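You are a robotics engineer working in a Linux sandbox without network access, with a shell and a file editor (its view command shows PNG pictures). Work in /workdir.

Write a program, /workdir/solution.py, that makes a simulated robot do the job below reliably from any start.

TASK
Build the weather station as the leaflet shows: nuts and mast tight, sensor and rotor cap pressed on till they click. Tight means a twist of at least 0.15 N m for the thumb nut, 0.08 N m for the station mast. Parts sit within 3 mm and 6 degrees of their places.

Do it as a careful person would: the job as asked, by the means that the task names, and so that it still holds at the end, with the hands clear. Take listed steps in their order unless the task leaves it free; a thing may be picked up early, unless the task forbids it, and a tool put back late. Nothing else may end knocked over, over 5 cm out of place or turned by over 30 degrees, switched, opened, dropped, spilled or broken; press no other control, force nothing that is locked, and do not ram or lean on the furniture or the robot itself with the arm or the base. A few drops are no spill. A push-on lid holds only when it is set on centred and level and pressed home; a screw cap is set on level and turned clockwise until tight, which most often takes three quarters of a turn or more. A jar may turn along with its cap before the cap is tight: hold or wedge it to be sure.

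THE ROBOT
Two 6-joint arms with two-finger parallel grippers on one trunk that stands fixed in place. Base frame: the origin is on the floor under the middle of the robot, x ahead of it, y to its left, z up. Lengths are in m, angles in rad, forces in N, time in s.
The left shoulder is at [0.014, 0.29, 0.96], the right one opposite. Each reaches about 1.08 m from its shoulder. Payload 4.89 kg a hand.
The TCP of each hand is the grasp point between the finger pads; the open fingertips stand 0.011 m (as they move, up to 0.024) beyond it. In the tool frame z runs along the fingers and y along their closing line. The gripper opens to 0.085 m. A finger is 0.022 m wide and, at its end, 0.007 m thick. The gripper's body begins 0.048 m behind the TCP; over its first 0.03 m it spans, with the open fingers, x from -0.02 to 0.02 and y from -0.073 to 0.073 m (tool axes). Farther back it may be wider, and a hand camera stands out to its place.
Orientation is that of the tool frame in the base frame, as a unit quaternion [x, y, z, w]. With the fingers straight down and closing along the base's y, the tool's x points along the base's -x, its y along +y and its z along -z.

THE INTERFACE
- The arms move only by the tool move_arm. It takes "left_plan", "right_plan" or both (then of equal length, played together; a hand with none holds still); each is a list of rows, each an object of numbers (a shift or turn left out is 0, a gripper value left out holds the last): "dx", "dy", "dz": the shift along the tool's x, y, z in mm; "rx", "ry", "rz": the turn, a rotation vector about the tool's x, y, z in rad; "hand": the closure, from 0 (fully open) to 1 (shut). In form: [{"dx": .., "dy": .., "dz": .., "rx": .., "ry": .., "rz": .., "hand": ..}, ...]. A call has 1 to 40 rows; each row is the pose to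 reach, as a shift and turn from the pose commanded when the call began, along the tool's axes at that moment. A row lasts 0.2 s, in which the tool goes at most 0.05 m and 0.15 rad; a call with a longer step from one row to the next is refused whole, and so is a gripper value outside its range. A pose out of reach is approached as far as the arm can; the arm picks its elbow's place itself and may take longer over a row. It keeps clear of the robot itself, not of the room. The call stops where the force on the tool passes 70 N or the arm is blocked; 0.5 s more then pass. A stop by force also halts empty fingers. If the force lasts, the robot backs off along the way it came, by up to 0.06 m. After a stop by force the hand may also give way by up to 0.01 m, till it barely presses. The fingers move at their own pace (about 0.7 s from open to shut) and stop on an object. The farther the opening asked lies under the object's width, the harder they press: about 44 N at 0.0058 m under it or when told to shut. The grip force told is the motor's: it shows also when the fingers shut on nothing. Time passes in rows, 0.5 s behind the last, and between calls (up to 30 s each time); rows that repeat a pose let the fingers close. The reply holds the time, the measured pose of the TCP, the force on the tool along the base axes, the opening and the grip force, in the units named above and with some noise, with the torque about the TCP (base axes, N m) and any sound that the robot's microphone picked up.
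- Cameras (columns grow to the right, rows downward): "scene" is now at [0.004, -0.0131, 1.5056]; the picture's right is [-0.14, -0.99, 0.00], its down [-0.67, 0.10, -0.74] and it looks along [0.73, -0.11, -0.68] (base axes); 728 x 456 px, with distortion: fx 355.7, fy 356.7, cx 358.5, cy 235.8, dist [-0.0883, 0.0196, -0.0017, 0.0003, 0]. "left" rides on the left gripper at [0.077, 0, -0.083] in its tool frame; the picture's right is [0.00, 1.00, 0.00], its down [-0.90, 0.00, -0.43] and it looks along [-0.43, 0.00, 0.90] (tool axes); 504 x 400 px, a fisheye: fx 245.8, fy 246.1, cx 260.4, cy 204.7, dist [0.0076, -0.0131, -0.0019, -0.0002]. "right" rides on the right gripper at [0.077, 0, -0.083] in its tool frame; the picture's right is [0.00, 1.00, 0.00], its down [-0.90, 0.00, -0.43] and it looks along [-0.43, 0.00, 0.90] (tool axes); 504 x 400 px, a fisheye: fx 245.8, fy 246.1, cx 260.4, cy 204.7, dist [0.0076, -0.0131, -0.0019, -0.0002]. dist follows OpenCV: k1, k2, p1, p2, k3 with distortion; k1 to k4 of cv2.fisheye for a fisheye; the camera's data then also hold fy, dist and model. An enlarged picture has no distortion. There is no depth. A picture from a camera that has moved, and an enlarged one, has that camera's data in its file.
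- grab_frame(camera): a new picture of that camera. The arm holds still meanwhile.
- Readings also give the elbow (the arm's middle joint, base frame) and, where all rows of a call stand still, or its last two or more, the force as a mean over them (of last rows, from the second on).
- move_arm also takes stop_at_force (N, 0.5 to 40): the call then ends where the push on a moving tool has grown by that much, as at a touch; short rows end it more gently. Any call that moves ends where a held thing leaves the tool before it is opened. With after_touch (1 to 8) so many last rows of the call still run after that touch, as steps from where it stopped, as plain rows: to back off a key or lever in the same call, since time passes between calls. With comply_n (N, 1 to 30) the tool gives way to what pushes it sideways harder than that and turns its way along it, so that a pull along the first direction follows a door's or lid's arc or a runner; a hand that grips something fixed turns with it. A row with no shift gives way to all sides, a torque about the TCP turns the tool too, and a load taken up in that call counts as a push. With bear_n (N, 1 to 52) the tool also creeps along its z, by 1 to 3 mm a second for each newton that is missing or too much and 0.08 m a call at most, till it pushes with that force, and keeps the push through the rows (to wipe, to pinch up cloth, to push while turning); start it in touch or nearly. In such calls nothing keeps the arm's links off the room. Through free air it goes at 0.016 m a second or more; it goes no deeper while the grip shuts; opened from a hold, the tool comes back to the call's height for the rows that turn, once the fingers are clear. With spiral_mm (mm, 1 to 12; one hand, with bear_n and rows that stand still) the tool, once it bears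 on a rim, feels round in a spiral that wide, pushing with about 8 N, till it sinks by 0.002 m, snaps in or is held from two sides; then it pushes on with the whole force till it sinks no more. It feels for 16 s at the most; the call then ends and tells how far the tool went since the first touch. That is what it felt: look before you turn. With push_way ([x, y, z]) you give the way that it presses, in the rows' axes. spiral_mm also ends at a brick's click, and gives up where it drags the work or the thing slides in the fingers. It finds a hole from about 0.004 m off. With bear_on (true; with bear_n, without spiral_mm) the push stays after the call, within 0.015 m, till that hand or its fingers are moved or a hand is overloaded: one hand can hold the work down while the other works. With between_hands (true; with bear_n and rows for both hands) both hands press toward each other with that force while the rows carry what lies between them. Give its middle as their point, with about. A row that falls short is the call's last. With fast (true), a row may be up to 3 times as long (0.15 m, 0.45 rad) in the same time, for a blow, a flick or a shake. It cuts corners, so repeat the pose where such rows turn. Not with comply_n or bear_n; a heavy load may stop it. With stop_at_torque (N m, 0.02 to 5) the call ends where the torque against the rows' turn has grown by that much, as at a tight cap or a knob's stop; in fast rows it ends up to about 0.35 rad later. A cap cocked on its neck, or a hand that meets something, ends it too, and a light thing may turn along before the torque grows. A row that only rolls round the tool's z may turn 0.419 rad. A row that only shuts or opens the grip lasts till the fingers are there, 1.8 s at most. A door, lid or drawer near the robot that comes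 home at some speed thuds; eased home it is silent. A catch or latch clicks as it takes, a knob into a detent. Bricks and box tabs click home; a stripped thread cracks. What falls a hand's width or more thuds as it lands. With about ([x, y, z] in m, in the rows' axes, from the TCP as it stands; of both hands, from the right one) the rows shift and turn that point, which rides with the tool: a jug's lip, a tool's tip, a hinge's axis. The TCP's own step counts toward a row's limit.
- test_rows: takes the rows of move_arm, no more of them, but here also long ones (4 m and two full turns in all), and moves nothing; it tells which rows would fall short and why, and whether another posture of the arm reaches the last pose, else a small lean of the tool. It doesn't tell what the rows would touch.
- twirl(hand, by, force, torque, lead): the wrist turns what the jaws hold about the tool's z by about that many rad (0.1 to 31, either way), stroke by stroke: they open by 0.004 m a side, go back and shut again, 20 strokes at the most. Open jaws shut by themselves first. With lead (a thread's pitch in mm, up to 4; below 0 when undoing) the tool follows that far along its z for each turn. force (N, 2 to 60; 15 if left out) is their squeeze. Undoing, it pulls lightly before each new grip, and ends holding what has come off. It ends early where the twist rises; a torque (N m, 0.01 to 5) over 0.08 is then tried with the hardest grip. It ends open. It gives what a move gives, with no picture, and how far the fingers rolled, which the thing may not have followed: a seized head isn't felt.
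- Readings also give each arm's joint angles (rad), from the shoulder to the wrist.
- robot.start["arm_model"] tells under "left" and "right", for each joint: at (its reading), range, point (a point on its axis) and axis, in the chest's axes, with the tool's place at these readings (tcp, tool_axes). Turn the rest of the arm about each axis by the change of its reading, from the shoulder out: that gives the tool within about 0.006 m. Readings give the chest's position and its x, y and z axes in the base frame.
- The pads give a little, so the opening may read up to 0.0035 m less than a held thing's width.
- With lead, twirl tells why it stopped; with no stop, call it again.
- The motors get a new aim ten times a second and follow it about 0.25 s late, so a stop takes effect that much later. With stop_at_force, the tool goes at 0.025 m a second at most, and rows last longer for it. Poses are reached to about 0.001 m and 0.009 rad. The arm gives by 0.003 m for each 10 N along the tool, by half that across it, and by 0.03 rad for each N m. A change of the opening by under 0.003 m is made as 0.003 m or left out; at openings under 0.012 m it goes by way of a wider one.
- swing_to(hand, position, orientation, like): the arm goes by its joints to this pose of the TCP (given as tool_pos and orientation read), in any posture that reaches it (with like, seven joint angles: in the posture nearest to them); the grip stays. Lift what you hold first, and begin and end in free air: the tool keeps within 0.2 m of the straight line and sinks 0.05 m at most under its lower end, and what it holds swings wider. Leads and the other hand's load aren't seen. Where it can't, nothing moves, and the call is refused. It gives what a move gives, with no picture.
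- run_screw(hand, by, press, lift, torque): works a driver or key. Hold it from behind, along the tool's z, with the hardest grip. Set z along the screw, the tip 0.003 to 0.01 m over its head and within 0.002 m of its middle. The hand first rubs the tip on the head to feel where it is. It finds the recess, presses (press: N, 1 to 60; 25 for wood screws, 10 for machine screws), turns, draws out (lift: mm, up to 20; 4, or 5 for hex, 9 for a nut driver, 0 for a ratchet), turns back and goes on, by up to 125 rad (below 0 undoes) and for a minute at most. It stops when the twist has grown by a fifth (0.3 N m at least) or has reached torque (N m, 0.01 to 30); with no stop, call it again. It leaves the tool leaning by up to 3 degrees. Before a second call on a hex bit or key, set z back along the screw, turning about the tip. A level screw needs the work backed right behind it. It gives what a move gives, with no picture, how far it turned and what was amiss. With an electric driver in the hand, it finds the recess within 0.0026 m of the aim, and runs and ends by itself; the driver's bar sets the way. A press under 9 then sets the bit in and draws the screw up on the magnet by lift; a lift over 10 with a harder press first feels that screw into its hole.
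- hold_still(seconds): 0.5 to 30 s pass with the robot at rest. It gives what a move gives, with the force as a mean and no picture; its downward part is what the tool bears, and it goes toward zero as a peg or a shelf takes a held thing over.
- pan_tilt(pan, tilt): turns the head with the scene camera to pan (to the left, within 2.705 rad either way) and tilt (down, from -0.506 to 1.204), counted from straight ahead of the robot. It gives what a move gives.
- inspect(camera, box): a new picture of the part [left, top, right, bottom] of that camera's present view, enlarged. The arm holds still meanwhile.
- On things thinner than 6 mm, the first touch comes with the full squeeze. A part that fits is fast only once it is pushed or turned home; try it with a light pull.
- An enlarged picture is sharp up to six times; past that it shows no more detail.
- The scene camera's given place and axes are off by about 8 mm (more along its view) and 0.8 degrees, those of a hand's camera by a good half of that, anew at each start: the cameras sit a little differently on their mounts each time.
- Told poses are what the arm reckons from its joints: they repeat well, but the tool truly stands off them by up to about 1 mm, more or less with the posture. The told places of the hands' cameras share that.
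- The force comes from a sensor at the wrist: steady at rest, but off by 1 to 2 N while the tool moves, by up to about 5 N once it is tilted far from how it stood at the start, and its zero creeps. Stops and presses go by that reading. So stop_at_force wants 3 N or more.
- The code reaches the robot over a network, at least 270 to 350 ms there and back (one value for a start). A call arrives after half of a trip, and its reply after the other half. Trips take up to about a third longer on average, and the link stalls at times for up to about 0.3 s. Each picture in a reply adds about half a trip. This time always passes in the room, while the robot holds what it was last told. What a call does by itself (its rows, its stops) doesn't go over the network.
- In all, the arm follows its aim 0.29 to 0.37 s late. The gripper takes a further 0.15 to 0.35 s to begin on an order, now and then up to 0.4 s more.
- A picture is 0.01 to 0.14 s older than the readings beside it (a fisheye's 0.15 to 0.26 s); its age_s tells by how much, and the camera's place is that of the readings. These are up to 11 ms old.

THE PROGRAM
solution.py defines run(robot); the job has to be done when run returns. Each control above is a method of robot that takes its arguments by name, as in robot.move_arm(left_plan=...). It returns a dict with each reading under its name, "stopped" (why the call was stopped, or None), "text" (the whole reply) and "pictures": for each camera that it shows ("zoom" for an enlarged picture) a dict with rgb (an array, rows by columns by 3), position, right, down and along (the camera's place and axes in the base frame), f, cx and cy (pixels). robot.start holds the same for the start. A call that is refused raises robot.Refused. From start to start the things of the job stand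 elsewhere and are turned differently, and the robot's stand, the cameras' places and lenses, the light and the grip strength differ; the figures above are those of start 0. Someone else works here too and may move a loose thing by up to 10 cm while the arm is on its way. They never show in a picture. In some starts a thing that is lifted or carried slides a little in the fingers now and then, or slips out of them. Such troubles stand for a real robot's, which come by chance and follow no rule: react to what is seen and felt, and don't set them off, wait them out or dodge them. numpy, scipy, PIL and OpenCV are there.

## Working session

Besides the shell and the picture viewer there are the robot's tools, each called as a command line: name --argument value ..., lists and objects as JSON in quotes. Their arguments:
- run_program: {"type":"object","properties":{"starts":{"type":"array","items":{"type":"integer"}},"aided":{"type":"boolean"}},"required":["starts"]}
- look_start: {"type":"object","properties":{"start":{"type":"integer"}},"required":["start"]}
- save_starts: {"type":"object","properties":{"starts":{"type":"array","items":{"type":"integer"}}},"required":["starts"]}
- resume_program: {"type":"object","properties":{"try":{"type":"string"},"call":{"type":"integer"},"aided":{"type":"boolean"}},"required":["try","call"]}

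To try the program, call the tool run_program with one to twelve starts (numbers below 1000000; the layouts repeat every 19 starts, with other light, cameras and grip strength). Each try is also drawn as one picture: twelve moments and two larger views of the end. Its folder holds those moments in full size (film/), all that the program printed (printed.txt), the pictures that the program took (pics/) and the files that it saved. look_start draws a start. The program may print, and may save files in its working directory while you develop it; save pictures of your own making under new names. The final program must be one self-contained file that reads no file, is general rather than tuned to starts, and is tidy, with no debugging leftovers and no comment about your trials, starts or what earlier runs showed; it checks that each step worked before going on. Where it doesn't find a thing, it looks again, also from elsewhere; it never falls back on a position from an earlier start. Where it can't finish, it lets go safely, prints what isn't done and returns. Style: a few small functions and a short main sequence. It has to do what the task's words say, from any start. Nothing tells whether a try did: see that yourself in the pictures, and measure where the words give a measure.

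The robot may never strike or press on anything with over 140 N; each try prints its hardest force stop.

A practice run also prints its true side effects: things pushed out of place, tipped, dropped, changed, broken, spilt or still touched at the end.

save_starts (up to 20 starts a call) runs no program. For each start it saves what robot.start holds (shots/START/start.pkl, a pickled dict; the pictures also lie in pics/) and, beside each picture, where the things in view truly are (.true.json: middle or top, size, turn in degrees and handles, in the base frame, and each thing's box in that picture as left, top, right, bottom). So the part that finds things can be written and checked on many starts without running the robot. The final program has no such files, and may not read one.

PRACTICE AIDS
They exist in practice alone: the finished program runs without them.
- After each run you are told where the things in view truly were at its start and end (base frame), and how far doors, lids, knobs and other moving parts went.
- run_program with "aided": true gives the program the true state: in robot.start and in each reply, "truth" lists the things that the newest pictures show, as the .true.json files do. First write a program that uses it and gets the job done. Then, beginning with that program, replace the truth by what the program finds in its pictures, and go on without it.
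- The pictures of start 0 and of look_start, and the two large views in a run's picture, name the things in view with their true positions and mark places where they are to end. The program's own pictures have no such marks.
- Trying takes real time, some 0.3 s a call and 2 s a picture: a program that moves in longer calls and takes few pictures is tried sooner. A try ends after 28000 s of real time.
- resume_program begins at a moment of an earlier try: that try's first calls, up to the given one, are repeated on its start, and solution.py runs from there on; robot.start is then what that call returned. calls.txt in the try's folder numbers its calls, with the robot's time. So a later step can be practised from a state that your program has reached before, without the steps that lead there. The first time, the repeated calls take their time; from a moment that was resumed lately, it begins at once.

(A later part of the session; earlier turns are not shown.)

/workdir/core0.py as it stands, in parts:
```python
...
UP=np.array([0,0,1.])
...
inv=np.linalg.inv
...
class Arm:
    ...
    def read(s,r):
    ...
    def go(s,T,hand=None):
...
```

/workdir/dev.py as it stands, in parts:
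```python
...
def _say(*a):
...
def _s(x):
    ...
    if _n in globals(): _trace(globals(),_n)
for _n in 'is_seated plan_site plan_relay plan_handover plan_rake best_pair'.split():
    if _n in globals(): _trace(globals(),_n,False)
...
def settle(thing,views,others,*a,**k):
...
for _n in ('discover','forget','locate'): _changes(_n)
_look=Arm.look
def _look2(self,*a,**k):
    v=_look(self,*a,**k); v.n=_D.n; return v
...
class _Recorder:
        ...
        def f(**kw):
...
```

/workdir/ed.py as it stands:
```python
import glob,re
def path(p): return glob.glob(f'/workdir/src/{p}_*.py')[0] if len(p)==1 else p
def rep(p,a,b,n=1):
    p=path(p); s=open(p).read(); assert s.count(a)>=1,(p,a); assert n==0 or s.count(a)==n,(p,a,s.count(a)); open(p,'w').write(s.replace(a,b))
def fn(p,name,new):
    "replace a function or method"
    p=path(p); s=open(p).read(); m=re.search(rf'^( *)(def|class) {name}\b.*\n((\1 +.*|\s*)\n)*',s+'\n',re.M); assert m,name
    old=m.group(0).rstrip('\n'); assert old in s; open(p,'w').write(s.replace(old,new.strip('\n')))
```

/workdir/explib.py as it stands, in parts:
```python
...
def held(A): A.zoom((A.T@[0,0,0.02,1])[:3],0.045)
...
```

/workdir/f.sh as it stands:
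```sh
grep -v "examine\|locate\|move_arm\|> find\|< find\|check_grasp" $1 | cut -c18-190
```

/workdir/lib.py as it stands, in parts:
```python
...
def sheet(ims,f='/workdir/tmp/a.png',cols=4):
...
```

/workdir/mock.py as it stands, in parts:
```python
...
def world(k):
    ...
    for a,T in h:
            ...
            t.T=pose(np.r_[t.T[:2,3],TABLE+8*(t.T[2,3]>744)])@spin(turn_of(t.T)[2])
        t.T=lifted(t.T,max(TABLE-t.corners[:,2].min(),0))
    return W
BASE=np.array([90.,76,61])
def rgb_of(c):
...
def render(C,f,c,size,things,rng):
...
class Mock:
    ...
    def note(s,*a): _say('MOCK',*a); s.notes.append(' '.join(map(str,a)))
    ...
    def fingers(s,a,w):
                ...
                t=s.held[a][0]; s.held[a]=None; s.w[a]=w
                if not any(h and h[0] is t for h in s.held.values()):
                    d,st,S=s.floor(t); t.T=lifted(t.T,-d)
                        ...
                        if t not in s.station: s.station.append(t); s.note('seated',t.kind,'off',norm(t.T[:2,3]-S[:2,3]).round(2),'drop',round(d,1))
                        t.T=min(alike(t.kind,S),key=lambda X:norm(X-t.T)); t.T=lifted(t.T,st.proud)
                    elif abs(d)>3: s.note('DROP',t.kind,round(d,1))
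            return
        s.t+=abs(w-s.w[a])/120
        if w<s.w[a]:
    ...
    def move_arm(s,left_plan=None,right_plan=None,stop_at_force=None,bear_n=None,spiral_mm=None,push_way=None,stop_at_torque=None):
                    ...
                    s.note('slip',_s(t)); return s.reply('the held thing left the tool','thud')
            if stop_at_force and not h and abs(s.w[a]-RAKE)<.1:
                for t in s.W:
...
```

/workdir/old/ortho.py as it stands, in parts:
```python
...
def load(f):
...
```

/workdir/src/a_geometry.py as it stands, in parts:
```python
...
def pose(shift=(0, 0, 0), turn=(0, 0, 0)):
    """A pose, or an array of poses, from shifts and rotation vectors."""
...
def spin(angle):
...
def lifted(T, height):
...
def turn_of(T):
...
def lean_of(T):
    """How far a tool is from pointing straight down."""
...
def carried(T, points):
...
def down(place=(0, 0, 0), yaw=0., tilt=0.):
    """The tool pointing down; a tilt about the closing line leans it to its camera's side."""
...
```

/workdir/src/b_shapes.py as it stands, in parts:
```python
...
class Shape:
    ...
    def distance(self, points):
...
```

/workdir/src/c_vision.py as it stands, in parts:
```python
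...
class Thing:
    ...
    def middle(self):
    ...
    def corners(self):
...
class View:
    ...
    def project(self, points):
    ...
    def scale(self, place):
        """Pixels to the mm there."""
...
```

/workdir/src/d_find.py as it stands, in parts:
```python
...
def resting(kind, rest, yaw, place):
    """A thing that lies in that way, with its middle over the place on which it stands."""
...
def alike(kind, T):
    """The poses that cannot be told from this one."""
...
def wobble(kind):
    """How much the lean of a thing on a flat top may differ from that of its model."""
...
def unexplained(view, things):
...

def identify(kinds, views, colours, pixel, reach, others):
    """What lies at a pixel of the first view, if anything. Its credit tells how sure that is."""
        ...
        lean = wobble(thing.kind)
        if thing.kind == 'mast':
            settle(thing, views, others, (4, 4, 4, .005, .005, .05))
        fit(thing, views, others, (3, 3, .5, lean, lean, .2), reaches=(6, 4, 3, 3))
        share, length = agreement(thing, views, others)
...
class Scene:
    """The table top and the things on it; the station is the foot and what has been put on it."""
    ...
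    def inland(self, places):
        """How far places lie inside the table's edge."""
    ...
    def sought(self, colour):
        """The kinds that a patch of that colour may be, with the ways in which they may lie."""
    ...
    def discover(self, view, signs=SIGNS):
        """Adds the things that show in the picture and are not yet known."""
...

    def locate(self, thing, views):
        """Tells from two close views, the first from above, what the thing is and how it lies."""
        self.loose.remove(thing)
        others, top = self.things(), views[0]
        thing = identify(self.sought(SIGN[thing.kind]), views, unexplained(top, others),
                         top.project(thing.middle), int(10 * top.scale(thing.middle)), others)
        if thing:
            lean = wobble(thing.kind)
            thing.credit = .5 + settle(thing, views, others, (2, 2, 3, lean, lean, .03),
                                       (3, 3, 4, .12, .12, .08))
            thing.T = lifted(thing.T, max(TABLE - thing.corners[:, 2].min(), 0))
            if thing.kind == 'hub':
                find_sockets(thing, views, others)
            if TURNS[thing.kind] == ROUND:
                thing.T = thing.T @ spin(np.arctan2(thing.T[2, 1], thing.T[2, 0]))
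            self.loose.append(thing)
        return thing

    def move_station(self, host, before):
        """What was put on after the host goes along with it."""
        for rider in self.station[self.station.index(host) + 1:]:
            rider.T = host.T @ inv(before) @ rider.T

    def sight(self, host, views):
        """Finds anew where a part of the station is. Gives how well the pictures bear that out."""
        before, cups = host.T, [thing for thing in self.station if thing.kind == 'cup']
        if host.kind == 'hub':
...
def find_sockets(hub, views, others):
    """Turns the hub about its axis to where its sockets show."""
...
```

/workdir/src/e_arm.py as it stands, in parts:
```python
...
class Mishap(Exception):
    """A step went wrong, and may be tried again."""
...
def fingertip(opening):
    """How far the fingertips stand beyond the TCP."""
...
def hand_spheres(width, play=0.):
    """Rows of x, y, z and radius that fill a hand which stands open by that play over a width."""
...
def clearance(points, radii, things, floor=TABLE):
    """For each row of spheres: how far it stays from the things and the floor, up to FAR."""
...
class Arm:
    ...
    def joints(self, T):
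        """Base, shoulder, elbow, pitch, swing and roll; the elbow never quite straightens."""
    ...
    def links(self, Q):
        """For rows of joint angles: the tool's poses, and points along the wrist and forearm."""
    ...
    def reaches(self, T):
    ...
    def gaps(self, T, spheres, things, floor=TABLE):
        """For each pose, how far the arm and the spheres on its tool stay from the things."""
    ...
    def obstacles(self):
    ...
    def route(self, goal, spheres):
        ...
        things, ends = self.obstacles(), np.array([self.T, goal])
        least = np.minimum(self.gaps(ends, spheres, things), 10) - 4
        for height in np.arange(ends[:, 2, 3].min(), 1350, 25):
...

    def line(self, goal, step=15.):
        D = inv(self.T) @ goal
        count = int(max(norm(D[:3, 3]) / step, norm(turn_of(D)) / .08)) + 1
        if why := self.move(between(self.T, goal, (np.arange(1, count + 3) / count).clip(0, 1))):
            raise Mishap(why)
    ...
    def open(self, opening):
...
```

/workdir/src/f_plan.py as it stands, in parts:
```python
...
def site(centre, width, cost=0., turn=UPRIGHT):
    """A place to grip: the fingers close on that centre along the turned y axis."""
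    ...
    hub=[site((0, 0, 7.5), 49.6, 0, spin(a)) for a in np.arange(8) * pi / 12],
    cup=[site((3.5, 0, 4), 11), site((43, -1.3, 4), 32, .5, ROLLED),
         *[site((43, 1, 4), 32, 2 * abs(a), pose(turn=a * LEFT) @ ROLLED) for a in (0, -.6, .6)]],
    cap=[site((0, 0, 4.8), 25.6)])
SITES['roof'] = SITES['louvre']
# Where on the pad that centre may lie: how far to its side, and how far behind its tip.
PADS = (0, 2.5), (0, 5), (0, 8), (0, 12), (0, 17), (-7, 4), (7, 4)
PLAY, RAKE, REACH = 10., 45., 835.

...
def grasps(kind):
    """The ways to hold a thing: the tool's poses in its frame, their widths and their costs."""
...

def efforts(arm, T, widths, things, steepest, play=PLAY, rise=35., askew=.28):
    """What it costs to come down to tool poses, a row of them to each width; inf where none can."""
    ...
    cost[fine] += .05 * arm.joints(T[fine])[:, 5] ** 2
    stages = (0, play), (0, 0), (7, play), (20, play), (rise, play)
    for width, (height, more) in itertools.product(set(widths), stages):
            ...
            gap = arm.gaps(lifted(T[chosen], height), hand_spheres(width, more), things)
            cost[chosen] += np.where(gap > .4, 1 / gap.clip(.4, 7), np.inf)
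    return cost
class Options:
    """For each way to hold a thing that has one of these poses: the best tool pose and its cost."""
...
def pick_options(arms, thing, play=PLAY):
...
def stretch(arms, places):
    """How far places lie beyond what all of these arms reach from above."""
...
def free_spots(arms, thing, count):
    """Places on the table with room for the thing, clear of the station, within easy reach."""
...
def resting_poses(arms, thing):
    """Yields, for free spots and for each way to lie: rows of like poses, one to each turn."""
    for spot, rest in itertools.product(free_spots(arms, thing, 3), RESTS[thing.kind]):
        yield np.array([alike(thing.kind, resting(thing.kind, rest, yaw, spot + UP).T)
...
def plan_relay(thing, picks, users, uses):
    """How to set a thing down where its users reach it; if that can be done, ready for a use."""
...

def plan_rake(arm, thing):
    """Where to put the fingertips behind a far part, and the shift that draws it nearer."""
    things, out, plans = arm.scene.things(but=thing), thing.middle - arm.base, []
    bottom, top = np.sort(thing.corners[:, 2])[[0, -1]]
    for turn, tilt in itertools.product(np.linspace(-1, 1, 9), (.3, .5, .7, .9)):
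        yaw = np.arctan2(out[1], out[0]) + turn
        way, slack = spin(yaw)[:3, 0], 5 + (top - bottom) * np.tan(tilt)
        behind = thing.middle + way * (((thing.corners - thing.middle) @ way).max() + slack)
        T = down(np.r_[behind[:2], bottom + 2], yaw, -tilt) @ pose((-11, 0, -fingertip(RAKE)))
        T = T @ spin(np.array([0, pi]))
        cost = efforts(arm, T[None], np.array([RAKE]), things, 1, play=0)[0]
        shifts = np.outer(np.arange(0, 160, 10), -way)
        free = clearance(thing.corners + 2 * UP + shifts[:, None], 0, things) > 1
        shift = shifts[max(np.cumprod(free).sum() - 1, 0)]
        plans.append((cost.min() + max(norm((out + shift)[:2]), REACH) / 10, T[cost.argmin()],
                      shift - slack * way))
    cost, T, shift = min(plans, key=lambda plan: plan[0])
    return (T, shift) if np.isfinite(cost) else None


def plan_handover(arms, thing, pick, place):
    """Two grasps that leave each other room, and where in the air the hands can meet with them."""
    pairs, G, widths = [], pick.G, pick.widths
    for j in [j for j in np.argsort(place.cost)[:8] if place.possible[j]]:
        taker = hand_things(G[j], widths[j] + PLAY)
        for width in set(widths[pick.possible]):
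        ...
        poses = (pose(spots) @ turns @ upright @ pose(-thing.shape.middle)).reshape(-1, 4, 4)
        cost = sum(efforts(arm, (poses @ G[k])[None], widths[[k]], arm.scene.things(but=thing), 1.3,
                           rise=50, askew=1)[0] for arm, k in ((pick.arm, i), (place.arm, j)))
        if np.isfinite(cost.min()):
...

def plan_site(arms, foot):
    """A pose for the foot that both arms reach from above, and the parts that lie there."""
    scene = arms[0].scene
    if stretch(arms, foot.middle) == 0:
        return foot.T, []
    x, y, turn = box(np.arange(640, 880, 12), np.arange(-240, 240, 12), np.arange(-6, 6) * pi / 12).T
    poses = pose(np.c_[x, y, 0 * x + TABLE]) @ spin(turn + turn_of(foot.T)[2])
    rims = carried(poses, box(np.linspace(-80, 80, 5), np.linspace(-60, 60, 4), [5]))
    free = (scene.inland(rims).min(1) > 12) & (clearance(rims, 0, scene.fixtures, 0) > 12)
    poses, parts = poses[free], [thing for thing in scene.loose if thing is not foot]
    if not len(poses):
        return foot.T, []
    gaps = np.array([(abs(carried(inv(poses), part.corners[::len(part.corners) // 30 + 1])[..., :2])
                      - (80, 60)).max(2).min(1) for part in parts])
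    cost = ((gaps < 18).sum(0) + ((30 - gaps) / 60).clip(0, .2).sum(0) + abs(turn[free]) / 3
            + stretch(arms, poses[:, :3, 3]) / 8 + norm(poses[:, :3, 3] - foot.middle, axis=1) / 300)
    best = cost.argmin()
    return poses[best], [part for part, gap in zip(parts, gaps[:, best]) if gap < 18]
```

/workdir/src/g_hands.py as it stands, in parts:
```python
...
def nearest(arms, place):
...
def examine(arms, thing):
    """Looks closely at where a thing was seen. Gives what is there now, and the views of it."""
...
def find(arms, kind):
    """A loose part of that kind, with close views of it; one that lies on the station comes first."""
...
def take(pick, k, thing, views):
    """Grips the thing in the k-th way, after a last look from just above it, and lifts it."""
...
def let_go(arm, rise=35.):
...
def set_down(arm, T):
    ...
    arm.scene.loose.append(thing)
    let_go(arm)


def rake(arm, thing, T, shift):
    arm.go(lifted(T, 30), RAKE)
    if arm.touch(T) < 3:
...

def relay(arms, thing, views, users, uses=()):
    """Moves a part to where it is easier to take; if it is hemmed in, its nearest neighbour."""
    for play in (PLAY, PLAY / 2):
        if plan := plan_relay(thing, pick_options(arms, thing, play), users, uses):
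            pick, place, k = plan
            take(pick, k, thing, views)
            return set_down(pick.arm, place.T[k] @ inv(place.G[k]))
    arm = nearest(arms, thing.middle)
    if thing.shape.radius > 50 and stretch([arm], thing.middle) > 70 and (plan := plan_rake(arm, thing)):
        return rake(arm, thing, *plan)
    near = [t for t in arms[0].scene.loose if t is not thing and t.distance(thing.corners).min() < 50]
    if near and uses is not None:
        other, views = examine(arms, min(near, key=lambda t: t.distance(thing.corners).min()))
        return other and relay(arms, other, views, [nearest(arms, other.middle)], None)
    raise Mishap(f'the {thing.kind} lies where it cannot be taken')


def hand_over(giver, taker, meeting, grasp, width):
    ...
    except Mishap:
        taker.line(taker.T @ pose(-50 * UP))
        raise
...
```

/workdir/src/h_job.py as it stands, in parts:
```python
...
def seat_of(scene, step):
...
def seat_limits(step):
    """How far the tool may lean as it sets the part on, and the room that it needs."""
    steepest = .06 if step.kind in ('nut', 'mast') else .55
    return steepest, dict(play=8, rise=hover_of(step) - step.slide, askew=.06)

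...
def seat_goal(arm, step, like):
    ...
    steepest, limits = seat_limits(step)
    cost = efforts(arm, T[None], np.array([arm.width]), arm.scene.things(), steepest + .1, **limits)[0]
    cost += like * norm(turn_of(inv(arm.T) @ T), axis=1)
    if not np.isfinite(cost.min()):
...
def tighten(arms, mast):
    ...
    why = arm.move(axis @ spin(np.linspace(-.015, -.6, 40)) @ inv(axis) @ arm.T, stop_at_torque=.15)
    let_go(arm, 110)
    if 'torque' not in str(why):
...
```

```bash
cd /workdir && python3 - <<'EOF'
from ed import *
fn('f','plan_rake','''
def plan_rake(arm, thing):
    """How to draw a part nearer and into the open: the tool's pose behind it, its opening, its shift."""
    things, out, plans = arm.scene.things(but=thing), thing.middle - arm.base, []
    bottom, top = np.sort(thing.corners[:, 2])[[0, -1]]
    opening = 45. if thing.shape.radius > 50 else 12.
    for turn, tilt in itertools.product(np.linspace(-1.5, 1.5, 13), (0, .3, .5, .7, .9)):
        yaw = np.arctan2(out[1], out[0]) + turn
        way, slack = spin(yaw)[:3, 0], 4 + (top - bottom) * np.tan(tilt)
        behind = thing.middle + way * (((thing.corners - thing.middle) @ way).max() + slack)
        T = down(np.r_[behind[:2], bottom + 2], yaw, tilt) @ pose((-11, 0, -fingertip(opening)))
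        T = T @ spin(np.array([0, pi]))
        cost = efforts(arm, T[None], np.array([opening]), things, 1, play=0)[0]
        if np.isfinite(cost.min()):
            T, shifts = T[cost.argmin()], np.outer(np.arange(10, 160, 10), -way)
            room = clearance(thing.corners + 15 * UP + shifts[:, None], 0, things)
            free = (clearance(thing.corners + 2 * UP + shifts[:, None], 0, things) > 1) & (
                arm.gaps(pose(shifts) @ T, hand_spheres(opening), things) > 0) & (
                arm.scene.inland(thing.middle + shifts) > thing.shape.radius + 30)
            cost = (cost.min() + stretch([arm], thing.middle + shifts) / 10 - room / 3
                    + abs(norm(shifts, axis=1) - 50) / 50)
            plans += [(c, T, opening, shift - slack * way)
                      for c, shift in zip(cost[np.cumprod(free) > 0], shifts)]
    return min(plans, key=lambda plan: plan[0])[1:] if plans else None
''')
rep('f',"PLAY, RAKE, REACH = 10., 45., 835.","PLAY, REACH = 10., 835.")
rep('g',"def rake(arm, thing, T, shift):\n    arm.go(lifted(T, 30), RAKE)","def rake(arm, thing, T, opening, shift):\n    arm.go(lifted(T, 30), opening)")
fn('g','relay','''
def relay(arms, thing, views, users, uses=()):
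    """Moves a part to where it is easier to take, or else a neighbour that hems it in."""
    scene, arm = arms[0].scene, nearest(arms, thing.middle)
    for play in (PLAY, PLAY / 2):
        if plan := plan_relay(thing, pick_options(arms, thing, play), users, uses):
            pick, place, k = plan
            take(pick, k, thing, views)
            return set_down(pick.arm, place.T[k] @ inv(place.G[k]))
    near = [t for t in scene.loose if t is not thing and t.distance(thing.corners).min() < 25]
    if near and uses is not None:
        other, views = examine(arms, min(near, key=lambda t: t.distance(thing.corners).min()))
        return other and relay(arms, other, views, [arm], None)
    if not (plan := plan_rake(arm, thing)):
        raise Mishap(f'the {thing.kind} lies where it cannot be taken')
    rake(arm, thing, *plan)
''')
rep('f',"""        cost = sum(efforts(arm, (poses @ G[k])[None], widths[[k]], arm.scene.things(but=thing), 1.3,
                           rise=50, askew=1)[0] for arm, k in ((pick.arm, i), (place.arm, j)))""",
"""        cost = sum(efforts(arm, (poses @ G[k] @ pose(back * UP))[None], widths[[k]],
                           arm.scene.things(but=thing), 1.3, rise=50, askew=1)[0]
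                   for arm, k in ((pick.arm, i), (place.arm, j)) for back in (0, -45))""")
rep('g',"pose(-50 * UP)","pose(-45 * UP)",0)
rep('e',"""    def line(self, goal, step=15.):
""","""    def line(self, goal, step=15.):
        \"\"\"Goes straight to the goal, or as near to it as the arm reaches.\"\"\"
        goal = self.links(self.joints(goal[None]))[0][0]
""")
rep('h',"let_go(arm, 110)","let_go(arm)")
rep('mock.py',"abs(s.w[a]-RAKE)<.1","min(abs(s.w[a]-45),abs(s.w[a]-12))<.01")
rep('mock.py',"if not any(h and h[0] is t for h in s.held.values()):","if t not in s.station and not any(h and h[0] is t for h in s.held.values()):")
rep('mock.py',"        t.T=lifted(t.T,max(TABLE-t.corners[:,2].min(),0))\n","""        t.T=lifted(t.T,max(TABLE-t.corners[:,2].min(),0))
        while t.kind in KIT and min(o.distance(carried(t.T,t.shape.points)).min() for o in W if o.kind in FIXTURES)<-1 and t.kind!='mast': t.T=lifted(t.T,.5)
""")
EOF
export OMP_NUM_THREADS=1 OPENBLAS_NUM_THREADS=1; (timeout 570 python3 mock.py 14 7 5 12 &  timeout 570 python3 mock.py 16 4 8 9; wait)
```

```text
14 on:9 cpu 144 the roof lies where it cannot be taken.x8 | Not finished: the roof lies where it cannot be taken. Not yet put on: roof, nut, nut, mast, vane, collar, hub, cup, cup, cup, cap. | calls 359 t 825 cpu 145 []
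16 on:9 cpu 162 the spacer could not be brought to its seat. | the roof lies where it cannot be taken.x8 | Not finished: the roof lies where it cannot be taken. Not yet put on: roof, nut, nut, mast, vane, collar, hub, cup, cup, cup, cap. | calls 449 t 1069 cpu 162 []
7 on:18 cpu 115 no free way. | Not finished: no cup is to be found. Not yet put on: cup, cap. | calls 682 t 1761 cpu 260 ["HIT {'hand hits vane[87.0, 8.0, -102.0, 24.0]'}", "HIT {'hand hits hub[0.0, 0.0, -185.0, 38.0]'}"]
4 on:20 cpu 130 The weather station is built. | calls 588 t 1583 cpu 293 []
5 on:16 cpu 137 the cup could not be brought to its seat.x2 | the cup lies where it cannot be taken.x6 | Not finished: the cup lies where it cannot be taken. Not yet put on: cup, cup, cup, cap. | calls 564 t 1489 cpu 397 []
8 on:20 cpu 127 The weather station is built. | calls 674 t 1796 cpu 420 ["HIT {'hand hits vane[-8.0, 17.0, 20.0, 4.0]'}"]
12 on:20 cpu 117 The weather station is built. | calls 600 t 1581 cpu 514 ["HIT {'hand hits vane[87.0, 8.0, -102.0, 24.0]'}"]
9 on:20 cpu 124 The weather station is built. | calls 601 t 1582 cpu 545 ["HIT {'hand hits vane[0.0, 17.0, 20.0, 4.0]'}"]
```

```bash
cd /workdir && grep -h "plan_rake" tmp/mock{14,16,4,5}.txt | cut -c18-200 | uniq | head -12; ./f.sh tmp/mock5.txt | grep -m1 -A8 "plan_rake" ; for k in 7 8 12; do ./f.sh tmp/mock$k.txt | grep -m1 -B4 "HIT"; done; ./f.sh tmp/mock7.txt | grep -m1 -B6 -A12 "no free"; ./f.sh tmp/mock16.txt | grep "plan_relay spacer" | head -5
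```

```text
       = plan_rake right louvre(977.6,-73.0,0.3 up1.00 c1.33) -> ([1026.6,-54.4,26.1 lean0.70] 45.00 [-155.1, -58.6, -0.0])
       = plan_rake left roof(1066.3,99.5,1.1 up1.00 c1.34) -> None
       = plan_rake left roof(1007.8,29.0,0.1 up1.00 c1.37) -> None
       = plan_rake left roof(983.2,161.0,0.3 up1.00 c1.36) -> ([1030.8,147.6,26.7 lean0.50] 45.00 [-75.3, 21.1, -0.0])
       = plan_rake right cup(965.1,-267.4,7.7 up-0.07 c1.42) -> ([990.0,-288.5,29.1 lean0.30] 12.00 [-78.7, -11.1, -0.0])
       = plan_rake right cup(901.2,-276.3,7.8 up-0.07 c1.41) -> ([922.3,-305.7,27.0 lean0.00] 12.00 [-53.7, 5.9, -0.0])
       = plan_rake right cup(857.6,-271.5,7.7 up-0.07 c1.39) -> ([879.1,-300.6,27.1 lean0.00] 12.00 [-53.8, 5.2, -0.0])
       = plan_rake right cup(813.8,-267.3,7.7 up-0.07 c1.40) -> ([835.7,-295.9,27.1 lean0.00] 12.00 [-53.8, 4.4, -0.0])
       = plan_rake right cup(771.0,-263.8,7.8 up-0.07 c1.41) -> ([798.6,-282.8,27.0 lean0.00] 12.00 [-53.1, -9.9, -0.0])
       = plan_rake right cup(728.7,-271.6,7.7 up-0.07 c1.39) -> ([751.0,-299.8,27.1 lean0.00] 12.00 [-53.9, 3.6, -0.0])
       = plan_rake right cup(686.8,-268.9,7.8 up-0.07 c1.40) -> ([709.5,-296.5,27.0 lean0.00] 12.00 [-53.9, 2.7, -0.0])
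       = plan_rake right cup(644.9,-266.8,7.7 up-0.07 c1.38) -> ([668.1,-293.9,27.1 lean0.00] 12.00 [-24.0, 0.8, -0.0])
       = plan_rake right cup(965.1,-267.4,7.7 up-0.07 c1.42) -> ([990.0,-288.5,29.1 lean0.30] 12.00 [-78.7, -11.1, -0.0])
       = touch right [990.0,-288.5,29.1 lean0.30] -> 0.08
       = touch right [911.3,-299.6,29.1 lean0.30] -> 0.07
           settle cup(901.2,-276.3,7.8 up-0.07 c1.30) (v454 v456) moved [0.0, -0.1, 0.2] turn [0.0, 0.9, 0.2] share 0.91
     = best_pair (left:0 right:0) (left:2 right:1) -> None
     = plan_handover  cup(901.2,-276.3,7.8 up-0.07 c1.41) left:0 right:1 -> None
     = plan_handover  cup(901.2,-276.3,7.8 up-0.07 c1.41) right:0 left:2 -> None
     > relay  cup(901.2,-276.3,7.8 up-0.07 c1.41) (v454 v456)  (left:2 right:1)
       = best_pair (left:0 right:0) (left:0 right:0) -> None
       = touch left [712.2,-102.9,35.8 lean0.18] -> 0.04
     > hand_over left right [628.5,227.9,80.6 lean2.36] [3.5,0.0,-714.1 lean0.00] 11
           settle cup(628.6,228.0,80.7 up0.71) (v477) moved [-0.1, -0.0, 0.1] turn [0.1, 0.2, -0.1] share 0.91
         settle cup(628.9,228.3,79.9 up0.70) (v480) moved [0.3, 0.4, -0.7] turn [0.2, -0.3, 0.1] share 0.94
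       MOCK HIT {'hand hits vane[87.0, 8.0, -102.0, 24.0]'}
   > lower left vane#14 [640.2,-95.5,186.9 lean0.00]
     = touch left [640.2,-95.5,183.9 lean0.00] -> 2.35
   < lower -> True
   MOCK seated vane off 0.53 drop 0.0
   MOCK HIT {'hand hits vane[-8.0, 17.0, 20.0, 4.0]'}
     > take right:173 893 cup(642.6,-508.2,7.1 up0.01 c1.43) (v543 v545)
         settle cup(642.7,-508.2,7.1 up0.01 c1.43) (v543 v545 v547) moved [0.1, -0.0, -0.1] turn [0.0, -0.0, -0.0] share 0.92
       = touch right [684.8,-537.0,34.2 lean0.09] -> 0.02
     > hand_over right left [659.1,196.5,75.5 lean2.36] [3.5,0.0,-714.1 lean0.00] 11
       MOCK HIT {'hand hits vane[87.0, 8.0, -102.0, 24.0]'}
     > hand_over right left [856.7,-36.6,80.6 lean2.36] [3.5,0.0,-714.1 lean0.00] 11
           settle cup(856.9,-36.5,80.6 up0.71) (v541) moved [0.2, 0.1, 0.0] turn [-0.4, 0.1, 0.2] share 0.86
         settle cup(857.3,-37.4,81.3 up0.71) (v543) moved [0.4, -0.7, 0.6] turn [0.1, -0.2, -0.5] share 0.93
       = touch left [845.5,-22.9,99.5 lean0.79] -> 0.08
           settle cup(857.3,-37.4,81.4 up0.71) (v550) moved [0.0, -0.0, 0.1] turn [-0.1, -0.1, 0.0] share 0.94
   < bring -> left
 ! mount Mishap('no free way')
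 > put_aside left
   = touch left [829.7,240.0,0.1 lean0.00] -> 38.80
 > mount  cup#19
   > bring  cup#19
         discover +collar(785.9,244.3,0.0 up1.00 c0.73)
         discover +collar(818.8,236.8,8.8 up-0.00 c0.71)
         discover +collar(798.4,234.3,0.1 up1.00 c0.66)
         discover +vane(641.9,-129.9,14.4 up1.00 c0.76)
     ! find Unfinished('no cup is to be found')
   ! bring Unfinished('no cup is to be found')
 ! mount Unfinished('no cup is to be found')
 END foot(640.2,-36.1,0.4 up1.00 c1.42) sensor(640.2,-36.0,50.4 up1.00) spacer(653.7,-0.9,50.3 up1.00) spacer(626.9,-71.0,50.4 up1.00) louvre(640.0,-36.3,55.4 up1.00) spacer
       = plan_relay spacer(834.8,-4.0,8.7 up-0.08 c1.36) (left:38 right:38) (left) (left:57 right:57) -> (right:38 right:32 30)
       = plan_relay spacer(931.9,13.3,7.4 up-0.00 c1.02) (left:30 right:2) (left) (left:57 right:57) -> (left:30 left:29 124)
       = plan_relay spacer(733.0,-18.7,7.7 up-0.00 c1.28) (left:141 right:115) (right) (left:57 right:57) -> (left:141 left:136 30)
       = plan_relay spacer(744.1,-21.8,7.6 up0.00 c1.32) (left:134 right:144) (right) (left:57 right:57) -> (left:134 left:134 42)
       = plan_relay spacer(740.1,-7.2,8.0 up-0.00 c1.38) (left:140 right:138) (right) (left:57 right:57) -> (left:140 left:136 30)
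```

```bash
cd /workdir && ./f.sh tmp/mock16.txt | grep -m1 -B12 -A3 "plan_relay spacer(834" | grep "mount\|best_pair"; ./f.sh tmp/mock16.txt | grep -A3 "plan_relay spacer" | grep "touch\|plan_rel" | cut -c1-120| head -14; cat > d1.py <<'EOF'
import sys; sys.argv=['x']
exec(open("mock.py").read())
np.set_printoptions(suppress=True,precision=2,linewidth=150)
m=Mock(5); sc=Scene(); arms=[Arm(m,n,sc) for n in('left','right')]
sc.station=[Thing('foot',pose((700,-100,740)))]
for s in STEPS[:6]:
    if s.kind=='spacer':
        st,lim=seat_limits(s); pl=Options(arms[0],'spacer',seat_poses(sc,s),sc.things(),st,**lim)
        for yaw in(0,1.2,1.57):
            t=resting('spacer',LYING,yaw,np.array([750,300,740.])); p=pick_options(arms,t)[0]
            print(pl.possible.sum(),p.possible.sum(),(p.possible&pl.possible).sum(),end=' | ')
        print()
    sc.station.append(Thing(s.kind,seat_of(sc,s)))
EOF
python3 d1.py
```

```text
 > mount  spacer#2
     = best_pair (left:38 right:38) (left:57 right:57) -> None
       = best_pair (left:38 right:38) (left:28 right:32) -> (right:38 right:32 30)
       = plan_relay spacer(834.8,-4.0,8.7 up-0.08 c1.36) (left:38 right:38) (left) (left:57 right:57) -> (right:38 right
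         = touch right [836.1,5.2,27.5 lean0.08] -> 0.06
       = plan_relay spacer(931.9,13.3,7.4 up-0.00 c1.02) (left:30 right:2) (left) (left:57 right:57) -> (left:30 left:29
         = touch left [935.3,14.2,28.5 lean0.52] -> 0.05
       = plan_relay spacer(733.0,-18.7,7.7 up-0.00 c1.28) (left:141 right:115) (right) (left:57 right:57) -> (left:141 l
         = touch left [739.5,-15.0,26.9 lean0.00] -> 0.09
       = plan_relay spacer(744.1,-21.8,7.6 up0.00 c1.32) (left:134 right:144) (right) (left:57 right:57) -> (left:134 le
         = touch left [740.3,-15.4,26.8 lean0.00] -> 0.07
       = plan_relay spacer(740.1,-7.2,8.0 up-0.00 c1.38) (left:140 right:138) (right) (left:57 right:57) -> (left:140 le
         = touch left [740.1,-14.4,27.1 lean0.00] -> 0.04
57 120 0 | 57 148 2 | 57 148 2 | 
57 120 0 | 57 148 2 | 57 148 2 | 
57 120 0 | 57 148 2 | 57 148 2 | 
57 120 0 | 57 148 2 | 57 148 2 | 
```

```bash
cd /workdir && python3 - <<'EOF'
from ed import *
rep('h',"else .55\n","else .8\n")
rep('f',"SITES['roof'] = SITES['louvre']","SITES['roof'] = SITES['louvre'] + [site((0, 0, 21), 6.2, 4, spin(a)) for a in (.8, 1.57, 2.3)]")
rep('f',"site((43, -1.3, 4), 32, .5, ROLLED),","site((43, -1.3, 4), 32, .5, ROLLED),\n         site((43, -3.6, 4), 31.5, 3, ROLLED),")
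rep('f',"free_spots(arms, thing, 3), RESTS","free_spots(arms, thing, 5), RESTS")
rep('mock.py',"""t.T=min(alike(t.kind,S),key=lambda X:norm(X-t.T));""","""t.T=min(S@spin(np.arange(0,6.28,.01)) if st.host=='mast' else alike(t.kind,S),key=lambda X:norm(X-t.T));""")
rep('mock.py',"""                    elif abs(d)>3: s.note('DROP',t.kind,round(d,1))
""","""                    elif abs(d)>3: s.note('DROP',t.kind,round(d,1))
                    if not st and min(abs(R[2,2]-t.T[2,2]) for R in RESTS[t.kind])>.3: s.note('topples',t.kind); t.T=resting(t.kind,RESTS[t.kind][0],1.,np.r_[t.middle[:2],TABLE]).T
""")
rep('dev.py',"_look=Arm.look\n","""_route=Arm.route
def _route2(self,goal,spheres):
    try: return _route(self,goal,spheres)
    except Mishap:
        _say('NO ROUTE',self.name,_s(self.T),_s(goal),self.joints(np.array([self.T,goal])).round(2).tolist())
        _pickle.dump((self.name,self.T,goal,spheres,[(t.kind,t.T) for t in self.obstacles()]),open('noroute.pkl','wb')); raise
Arm.route=_route2
_look=Arm.look
""")
EOF
export OMP_NUM_THREADS=1 OPENBLAS_NUM_THREADS=1; (timeout 570 python3 mock.py 7 14 10 13 &  timeout 570 python3 mock.py 16 5 11 17; wait); grep -h "NO ROUTE" tmp/mock*.txt | head -3
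```

```text
7 on:20 cpu 127 no free way. | The weather station is built. | calls 601 t 1589 cpu 128 ['topples cup', "HIT {'hand hits cup[0.0, 13.0, 21.0, 4.0]'}"]
16 on:9 cpu 236 the roof lies where it cannot be taken.x8 | Not finished: the roof lies where it cannot be taken. Not yet put on: roof, nut, nut, mast, vane, collar, hub, cup, cup, cup, cap. | calls 374 t 885 cpu 237 []
14 on:9 cpu 193 the spacer sits badly in the fingers. | the roof lies where it cannot be taken.x8 | Not finished: the roof lies where it cannot be taken. Not yet put on: roof, nut, nut, mast, vane, collar, hub, cup, cup, cup, cap. | calls 367 t 855 cpu 321 []
5 on:20 cpu 121 The weather station is built. | calls 568 t 1508 cpu 358 []
10 on:20 cpu 122 The weather station is built. | calls 557 t 1509 cpu 444 ["HIT {'louvre hits foot'}"]
11 on:20 cpu 130 The weather station is built. | calls 564 t 1522 cpu 488 []
13 on:13 cpu 112 Not finished: no vane is to be found. Not yet put on: vane, collar, hub, cup, cup, cup, cap. | calls 594 t 1663 cpu 556 []
17 on:6 cpu 73 Not finished: no louvre is to be found. Not yet put on: louvre, spacer, spacer, roof, nut, nut, mast, vane, collar, hub, cup, cup, cup, cap. | calls 379 t 947 cpu 561 ["HIT {'foot hits louvre'}", 'spiral spacer 1.14']
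 534 1440.1 115.6   NO ROUTE left [845.3,-22.9,99.8 lean0.79] [692.0,-85.7,357.7 lean0.11] [[-0.22, 0.58, 1.24, 0.58, -0.56, 0.89], [-0.5, 0.84, 0.71, 0.1, -0.03, -0.28]]
```

```bash
cd /workdir && ./f.sh tmp/mock16.txt | grep -m1 -A4 "mount  roof"|tail -2; ./f.sh tmp/mock14.txt | grep -m1 -B9 "sits badly"; ./f.sh tmp/mock10.txt | grep -m1 -B4 "HIT"; grep -n "vane" tmp/mock13.txt | cut -c1-200| head -5;  ./f.sh tmp/mock17.txt | grep -m1 -B9 "HIT"; grep -n "louvre" tmp/mock17.txt | cut -c1-200| head -5
cat > d1.py <<'EOF'
import sys; sys.argv=['x']
exec(open("mock.py").read())
np.set_printoptions(suppress=True,precision=2,linewidth=150)
m=Mock(16); sc=Scene(); arms=[Arm(m,n,sc) for n in('left','right')]
name,T,goal,sp,obs=pickle.load(open('noroute.pkl','rb')); A=arms[name=='right']; things=[Thing(*o) for o in obs]
ends=np.array([T,goal]); print(A.gaps(ends,sp,things))
for h in (840,900,1000,1100,1200):
    up,over=(lifted(T,np.linspace(0,max(h-T[2,3],0),8)) for T in ends)
    print(h,[A.gaps(A.way(k),sp,things).min().round() for k in(up,np.array([up[-1],over[-1]]),over)])
G,w,c=grasps('roof'); print((w==6.2).sum())
t=next(t for t in m.W if t.kind=='roof'); T=(alike('roof',t.T)@G[w==6.2,None]).reshape(-1,4,4); T=T[(lean_of(T)<1.1)&(abs(T[:,2,1])<.28)]
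r=arms[0].reaches(T)&arms[0].reaches(lifted(T,35)); print(len(T),r.sum(),lean_of(T[r]),arms[0].gaps(T[r],hand_spheres(6.2,10),[]))
EOF
python3 d1.py
```

```text
     = best_pair (left:0 right:0) (left:788 right:770) -> None
     = plan_handover  roof(1007.8,29.0,0.1 up1.00 c1.37) left:0 right:770 -> None
           settle spacer(826.9,177.6,17.3 up-0.03 c0.93) (v258 v260) moved [0.1, 0.2, 0.6] turn [-2.4, 1.8, -7.6] share 0.88
     = best_pair (left:70 right:10) (left:75 right:75) -> (left:70 left:75 321)
     > take left:70 321 spacer(826.9,177.6,17.3 up-0.03 c1.38) (v258 v260)
         settle spacer(826.8,177.9,17.8 up-0.03 c1.38) (v258 v260 v262) moved [-0.1, 0.3, 0.5] turn [-0.0, 0.0, 0.0] share 0.67
       = touch left [840.0,194.8,36.4 lean0.82] -> 0.07
   < bring -> left
     settle foot(640.1,35.8,1.1 up1.00 c1.40) (v268) moved [0.7, -0.0, 0.6] turn [0.0, 0.0, 0.4] share 0.96
       settle spacer(633.5,-1.2,139.6 up1.00) (v270) moved [-1.5, 0.0, 1.5] turn [-0.3, 0.6, 0.3] share 0.73
     settle foot(640.1,35.8,1.3 up1.00 c1.40) (v268 v270) moved [0.0, -0.0, 0.2] turn [0.0, 0.0, 0.0] share 0.96
 ! mount Mishap('the spacer sits badly in the fingers')
     = best_pair (left:40 right:42) (left:354 right:354) -> (left:40 left:354 2090)
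     > take left:40 2090 louvre(730.9,27.7,0.4 up1.00 c1.28) (v151 v153)
         settle louvre(730.9,27.8,0.4 up1.00 c1.28) (v151 v153 v155) moved [0.0, 0.0, -0.0] turn [-0.0, -0.0, -0.0] share 0.78
       = touch left [716.2,67.1,25.1 lean0.00] -> 0.06
       MOCK HIT {'louvre hits foot'}
12:  56  131.7 456.1     discover +vane(790.6,-610.9,-0.1 up1.00 c1.00) +cup(756.0,-654.2,7.1 up-0.00 c1.18)
458: 411 1192.4 530.0 > mount  vane#14
459: 411 1192.4 530.0   > bring  vane#14
460: 411 1192.4 530.0     > find  vane
461: 411 1192.4 530.0       > examine  vane(790.6,-610.9,-0.1 up1.00 c1.00)
   = plan_site  foot(849.1,-196.9,0.0 up1.00 c1.45) -> ([640.0,-180.0,0.0 lean3.14] (louvre(689.6,-155.2,0.1 up1.00 c1.07)))
         settle foot(849.1,-196.9,-0.2 up1.00 c1.31) (v71 v73) moved [-0.0, 0.0, -0.1] turn [-0.0, -0.0, -0.0] share 0.89
   = plan_site  foot(849.1,-196.9,0.0 up1.00 c1.39) -> ([640.0,-180.0,0.0 lean3.14] ())
   = best_pair (left:74 right:212) (left:126 right:126) -> (right:212 right:126 56)
   > take right:212 56 foot(849.1,-196.9,0.0 up1.00 c1.39) (v71 v73)
       settle foot(849.1,-196.9,-0.3 up1.00 c1.39) (v71 v73 v75) moved [-0.1, -0.0, -0.3] turn [0.0, -0.0, -0.0] share 0.89
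     = touch right [849.0,-196.9,53.5 lean0.00] -> 0.10
   > set_down right [640.0,-180.0,1.0 lean3.14]
         settle foot(640.0,-179.9,30.8 up1.00) (v81) moved [0.0, -0.0, 0.0] turn [0.1, 0.0, 0.0] share 0.88
     MOCK HIT {'foot hits louvre'}
4:   9   25.0 490.1     discover +louvre(692.6,-2.5,0.1 up1.00 c0.93)
5:   9   25.0 490.2     discover +louvre(683.8,-161.3,0.1 up1.00 c1.06)
10:  56  130.5 498.7     discover +louvre(692.8,2.3,0.0 up1.00 c0.94)
11:  56  130.5 498.8     discover +louvre(689.6,-155.2,0.1 up1.00 c1.07)
36:  65  151.0 503.1   = plan_site  foot(849.1,-196.9,0.0 up1.00 c1.45) -> ([640.0,-180.0,0.0 lean3.14] (louvre(689.6,-155.2,0.1 up1.00 c1.07)))
[15. 15.]
840 [np.float64(15.0), np.float64(-11.0), np.float64(15.0)]
900 [np.float64(4.0), np.float64(6.0), np.float64(15.0)]
1000 [np.float64(4.0), np.float64(15.0), np.float64(15.0)]
1100 [np.float64(4.0), np.float64(15.0), np.float64(15.0)]
1200 [np.float64(4.0), np.float64(15.0), np.float64(15.0)]
46
60 0 [] []
```

```bash
cd /workdir && sed -n 461,466p tmp/mock13.txt | cut -c1-200; sed -n 37,41p tmp/mock17.txt | cut -c1-200; cat > d1.py <<'EOF'
import sys; sys.argv=['x']
exec(open("mock.py").read())
ims=[]
for k,p in((13,(790,-610)),(17,(690,-155))):
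    m=Mock(k); t=min(m.W,key=lambda t:norm(t.middle[:2]-p)); print([(_s(o),o.distance(t.corners).min().round()) for o in m.W if o.distance(t.corners).min()<30])
    ims.append(render(down((*p,1100),0),800,(250,250),np.array([500,500]),m.W,m.rng))
    from t4 import views
    L,V=views(k); v=min(V,key=lambda v:norm(v.project(t.middle)-250)+norm(v.eye-t.middle)/3); ims.append(np.uint8(v.rgb)[:500,:500])
sheet([cv2.resize(i,(350,350)) for i in ims],cols=4)
EOF
python3 d1.py
```

```text
 411 1192.4 530.0       > examine  vane(790.6,-610.9,-0.1 up1.00 c1.00)
 416 1203.3 531.1           locate -vane(790.6,-610.9,-0.1 up1.00 c1.00)
 416 1203.3 531.1       < examine -> (None (v414 v416))
 436 1254.5 533.6         discover +vane(782.0,-619.8,-0.1 up1.00 c0.85)
 436 1254.5 533.6       > examine  vane(782.0,-619.8,-0.1 up1.00 c0.85)
 440 1260.9 534.4           locate -vane(782.0,-619.8,-0.1 up1.00 c0.85)
  65  151.0 503.1   > examine  louvre(689.6,-155.2,0.1 up1.00 c1.07)
  69  157.8 503.7       locate -louvre(689.6,-155.2,0.1 up1.00 c1.07)
  69  157.8 503.7   < examine -> (None (v67 v69))
  69  157.8 503.7   > find  foot
  69  157.8 503.7     > examine  foot(849.1,-196.9,0.0 up1.00 c1.45)
[('rotor_board(743.2,-481.1,0.0 up1.00)', np.float64(-0.0)), ('vane(786.4,-614.3,15.2 up1.00)', np.float64(-1.0)), ('cup(755.9,-654.7,8.2 up0.00)', np.float64(29.0))]
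[('louvre(691.6,-154.7,8.0 up1.00)', np.float64(0.0))]
```

View /workdir/tmp/a.png

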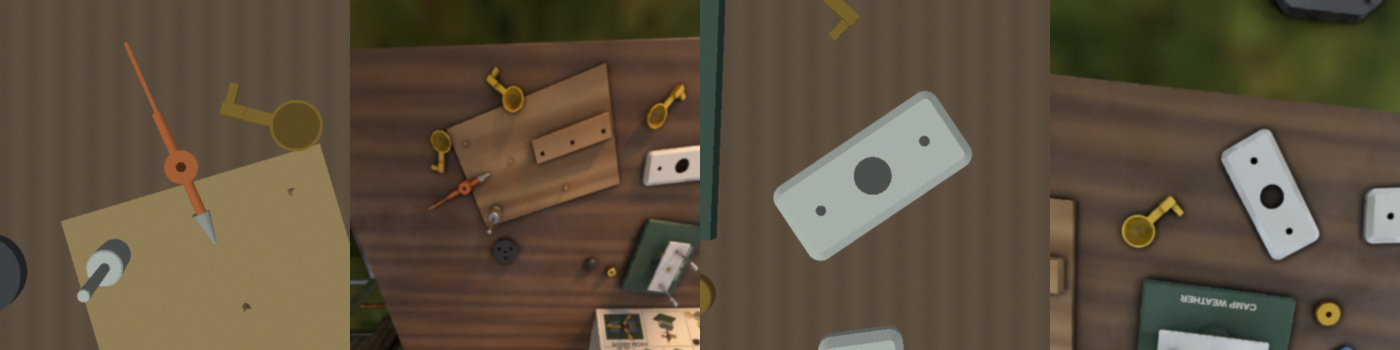

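```bash
cd /workdir && python3 - <<'EOF'
from ed import *
rep('e',"least = np.minimum(self.gaps(ends, spheres, things), 10) - 4","least = np.minimum(self.gaps(ends, spheres, things), 4) - 4")
rep('f',"stages = (0, play), (0, 0), (7, play), (20, play), (rise, play)","stages = [(0, 0)] + [(height, play) for height in (0, 7, 20, 40, 70, 110, 160)]")
rep('f',"rise=35., askew=.28):","rise=35., askew=.28, margin=.4):")
rep('f',"np.where(gap > .4, 1 / gap.clip(.4, 7), np.inf)","np.where(gap > margin + height / 80, 1 / gap.clip(.4, 7), np.inf)")
rep('f',"site((0, 0, 21), 6.2","site((0, 0, 22.5), 6.2")
rep('h',"steepest + .1, **limits)[0]","steepest + .1,\n                   margin=-2, **limits)[0]")
fn('f','plan_site','''
def plan_site(arms, foot):
    """A pose for the foot that both arms reach from above, and the parts that lie there."""
    scene = arms[0].scene
    if stretch(arms, foot.middle) == 0:
        return foot.T, []
    x, y, turn = box(np.arange(640, 880, 15), np.arange(-240, 240, 15), np.arange(-4, 4) * pi / 8).T
    poses = pose(np.c_[x, y, 0 * x + TABLE]) @ spin(turn + turn_of(foot.T)[2])
    bases = carried(poses, box(np.linspace(-80, 80, 7), np.linspace(-60, 60, 5), [5]))
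    free = (scene.inland(bases).min(1) > 12) & (clearance(bases, 0, scene.fixtures, 0) > 12)
    poses, parts = poses[free], [thing for thing in scene.loose if thing is not foot]
    if not len(poses):
        return foot.T, []
    gaps = np.array([clearance(bases[free], 18, [part], 0) for part in parts])
    cost = ((gaps < 0).sum(0) + ((FAR - gaps) / 70).clip(0, .2).sum(0) + abs(turn[free]) / 3
            + stretch(arms, poses[:, :3, 3]) / 8 + norm(poses[:, :3, 3] - foot.middle, axis=1) / 300)
    best = cost.argmin()
    return poses[best], [part for part, gap in zip(parts, gaps[:, best]) if gap < 0]
''')
rep('d',"def identify(kinds, views, colours, pixel, reach, others):","def identify(kinds, views, colours, pixel, reach, others, raised=False):")
rep('d',"""        if thing.kind == 'mast':
            settle(thing, views, others, (4, 4, 4, .005, .005, .05))
""","""        if raised or thing.kind == 'mast':
            settle(thing, views, others, (4, 4, 6, *[.08 if raised else .005] * 3))
""")
fn('d','locate','''
    def locate(self, thing, views):
        """Tells from two close views, the first from above, what the thing is and how it lies."""
        self.loose.remove(thing)
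        others, top, finds = self.things(), views[0], []
        for raised in (False, True):
            if find := identify(self.sought(SIGN[thing.kind]), views, unexplained(top, others),
                                top.project(thing.middle), int(10 * top.scale(thing.middle)), others,
                                raised):
                lean = wobble(find.kind)
                find.credit = .5 + settle(find, views, others, (2, 2, 3, lean, lean, .03),
                                          (3, 3, 4, .12, .12, .08))
                finds.append(find)
                if find.credit > .95:
                    break
        if not finds:
            return self.discover(top)
        thing = max(finds, key=lambda find: find.credit)
        thing.T = lifted(thing.T, max(TABLE - thing.corners[:, 2].min(), 0))
        if thing.kind == 'hub':
            find_sockets(thing, views, others)
        if TURNS[thing.kind] == ROUND:
            thing.T = thing.T @ spin(np.arctan2(thing.T[2, 1], thing.T[2, 0]))
        self.loose.append(thing)
        return thing
''')
EOF
cat > mk.sh <<'EOF'
cd /workdir; cat src/[a-z]_*.py ${1:+} > solution.py; [ "$1" = final ] || cat dev.py >> solution.py; python3 -m py_compile solution.py && wc -l solution.py
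EOF
chmod +x mk.sh; ./mk.sh
export OMP_NUM_THREADS=1 OPENBLAS_NUM_THREADS=1; (timeout 570 python3 mock.py 14 17 &  timeout 570 python3 mock.py 16 13; wait)
```

```text
1866 solution.py
16 on:20 cpu 98 The weather station is built. | calls 583 t 1567 cpu 98 []
14 on:20 cpu 116 the spacer does not go on. | The weather station is built. | calls 636 t 1748 cpu 117 ['spiral spacer 3.64', 'spiral spacer 3.51', 'spiral spacer 3.61']
13 on:20 cpu 103 The weather station is built. | calls 592 t 1587 cpu 202 []
17 on:20 cpu 102 The weather station is built. | calls 582 t 1544 cpu 219 ["HIT {'hand hits roof[-42.0, -8.0, -102.0, 24.0]'}"]
```

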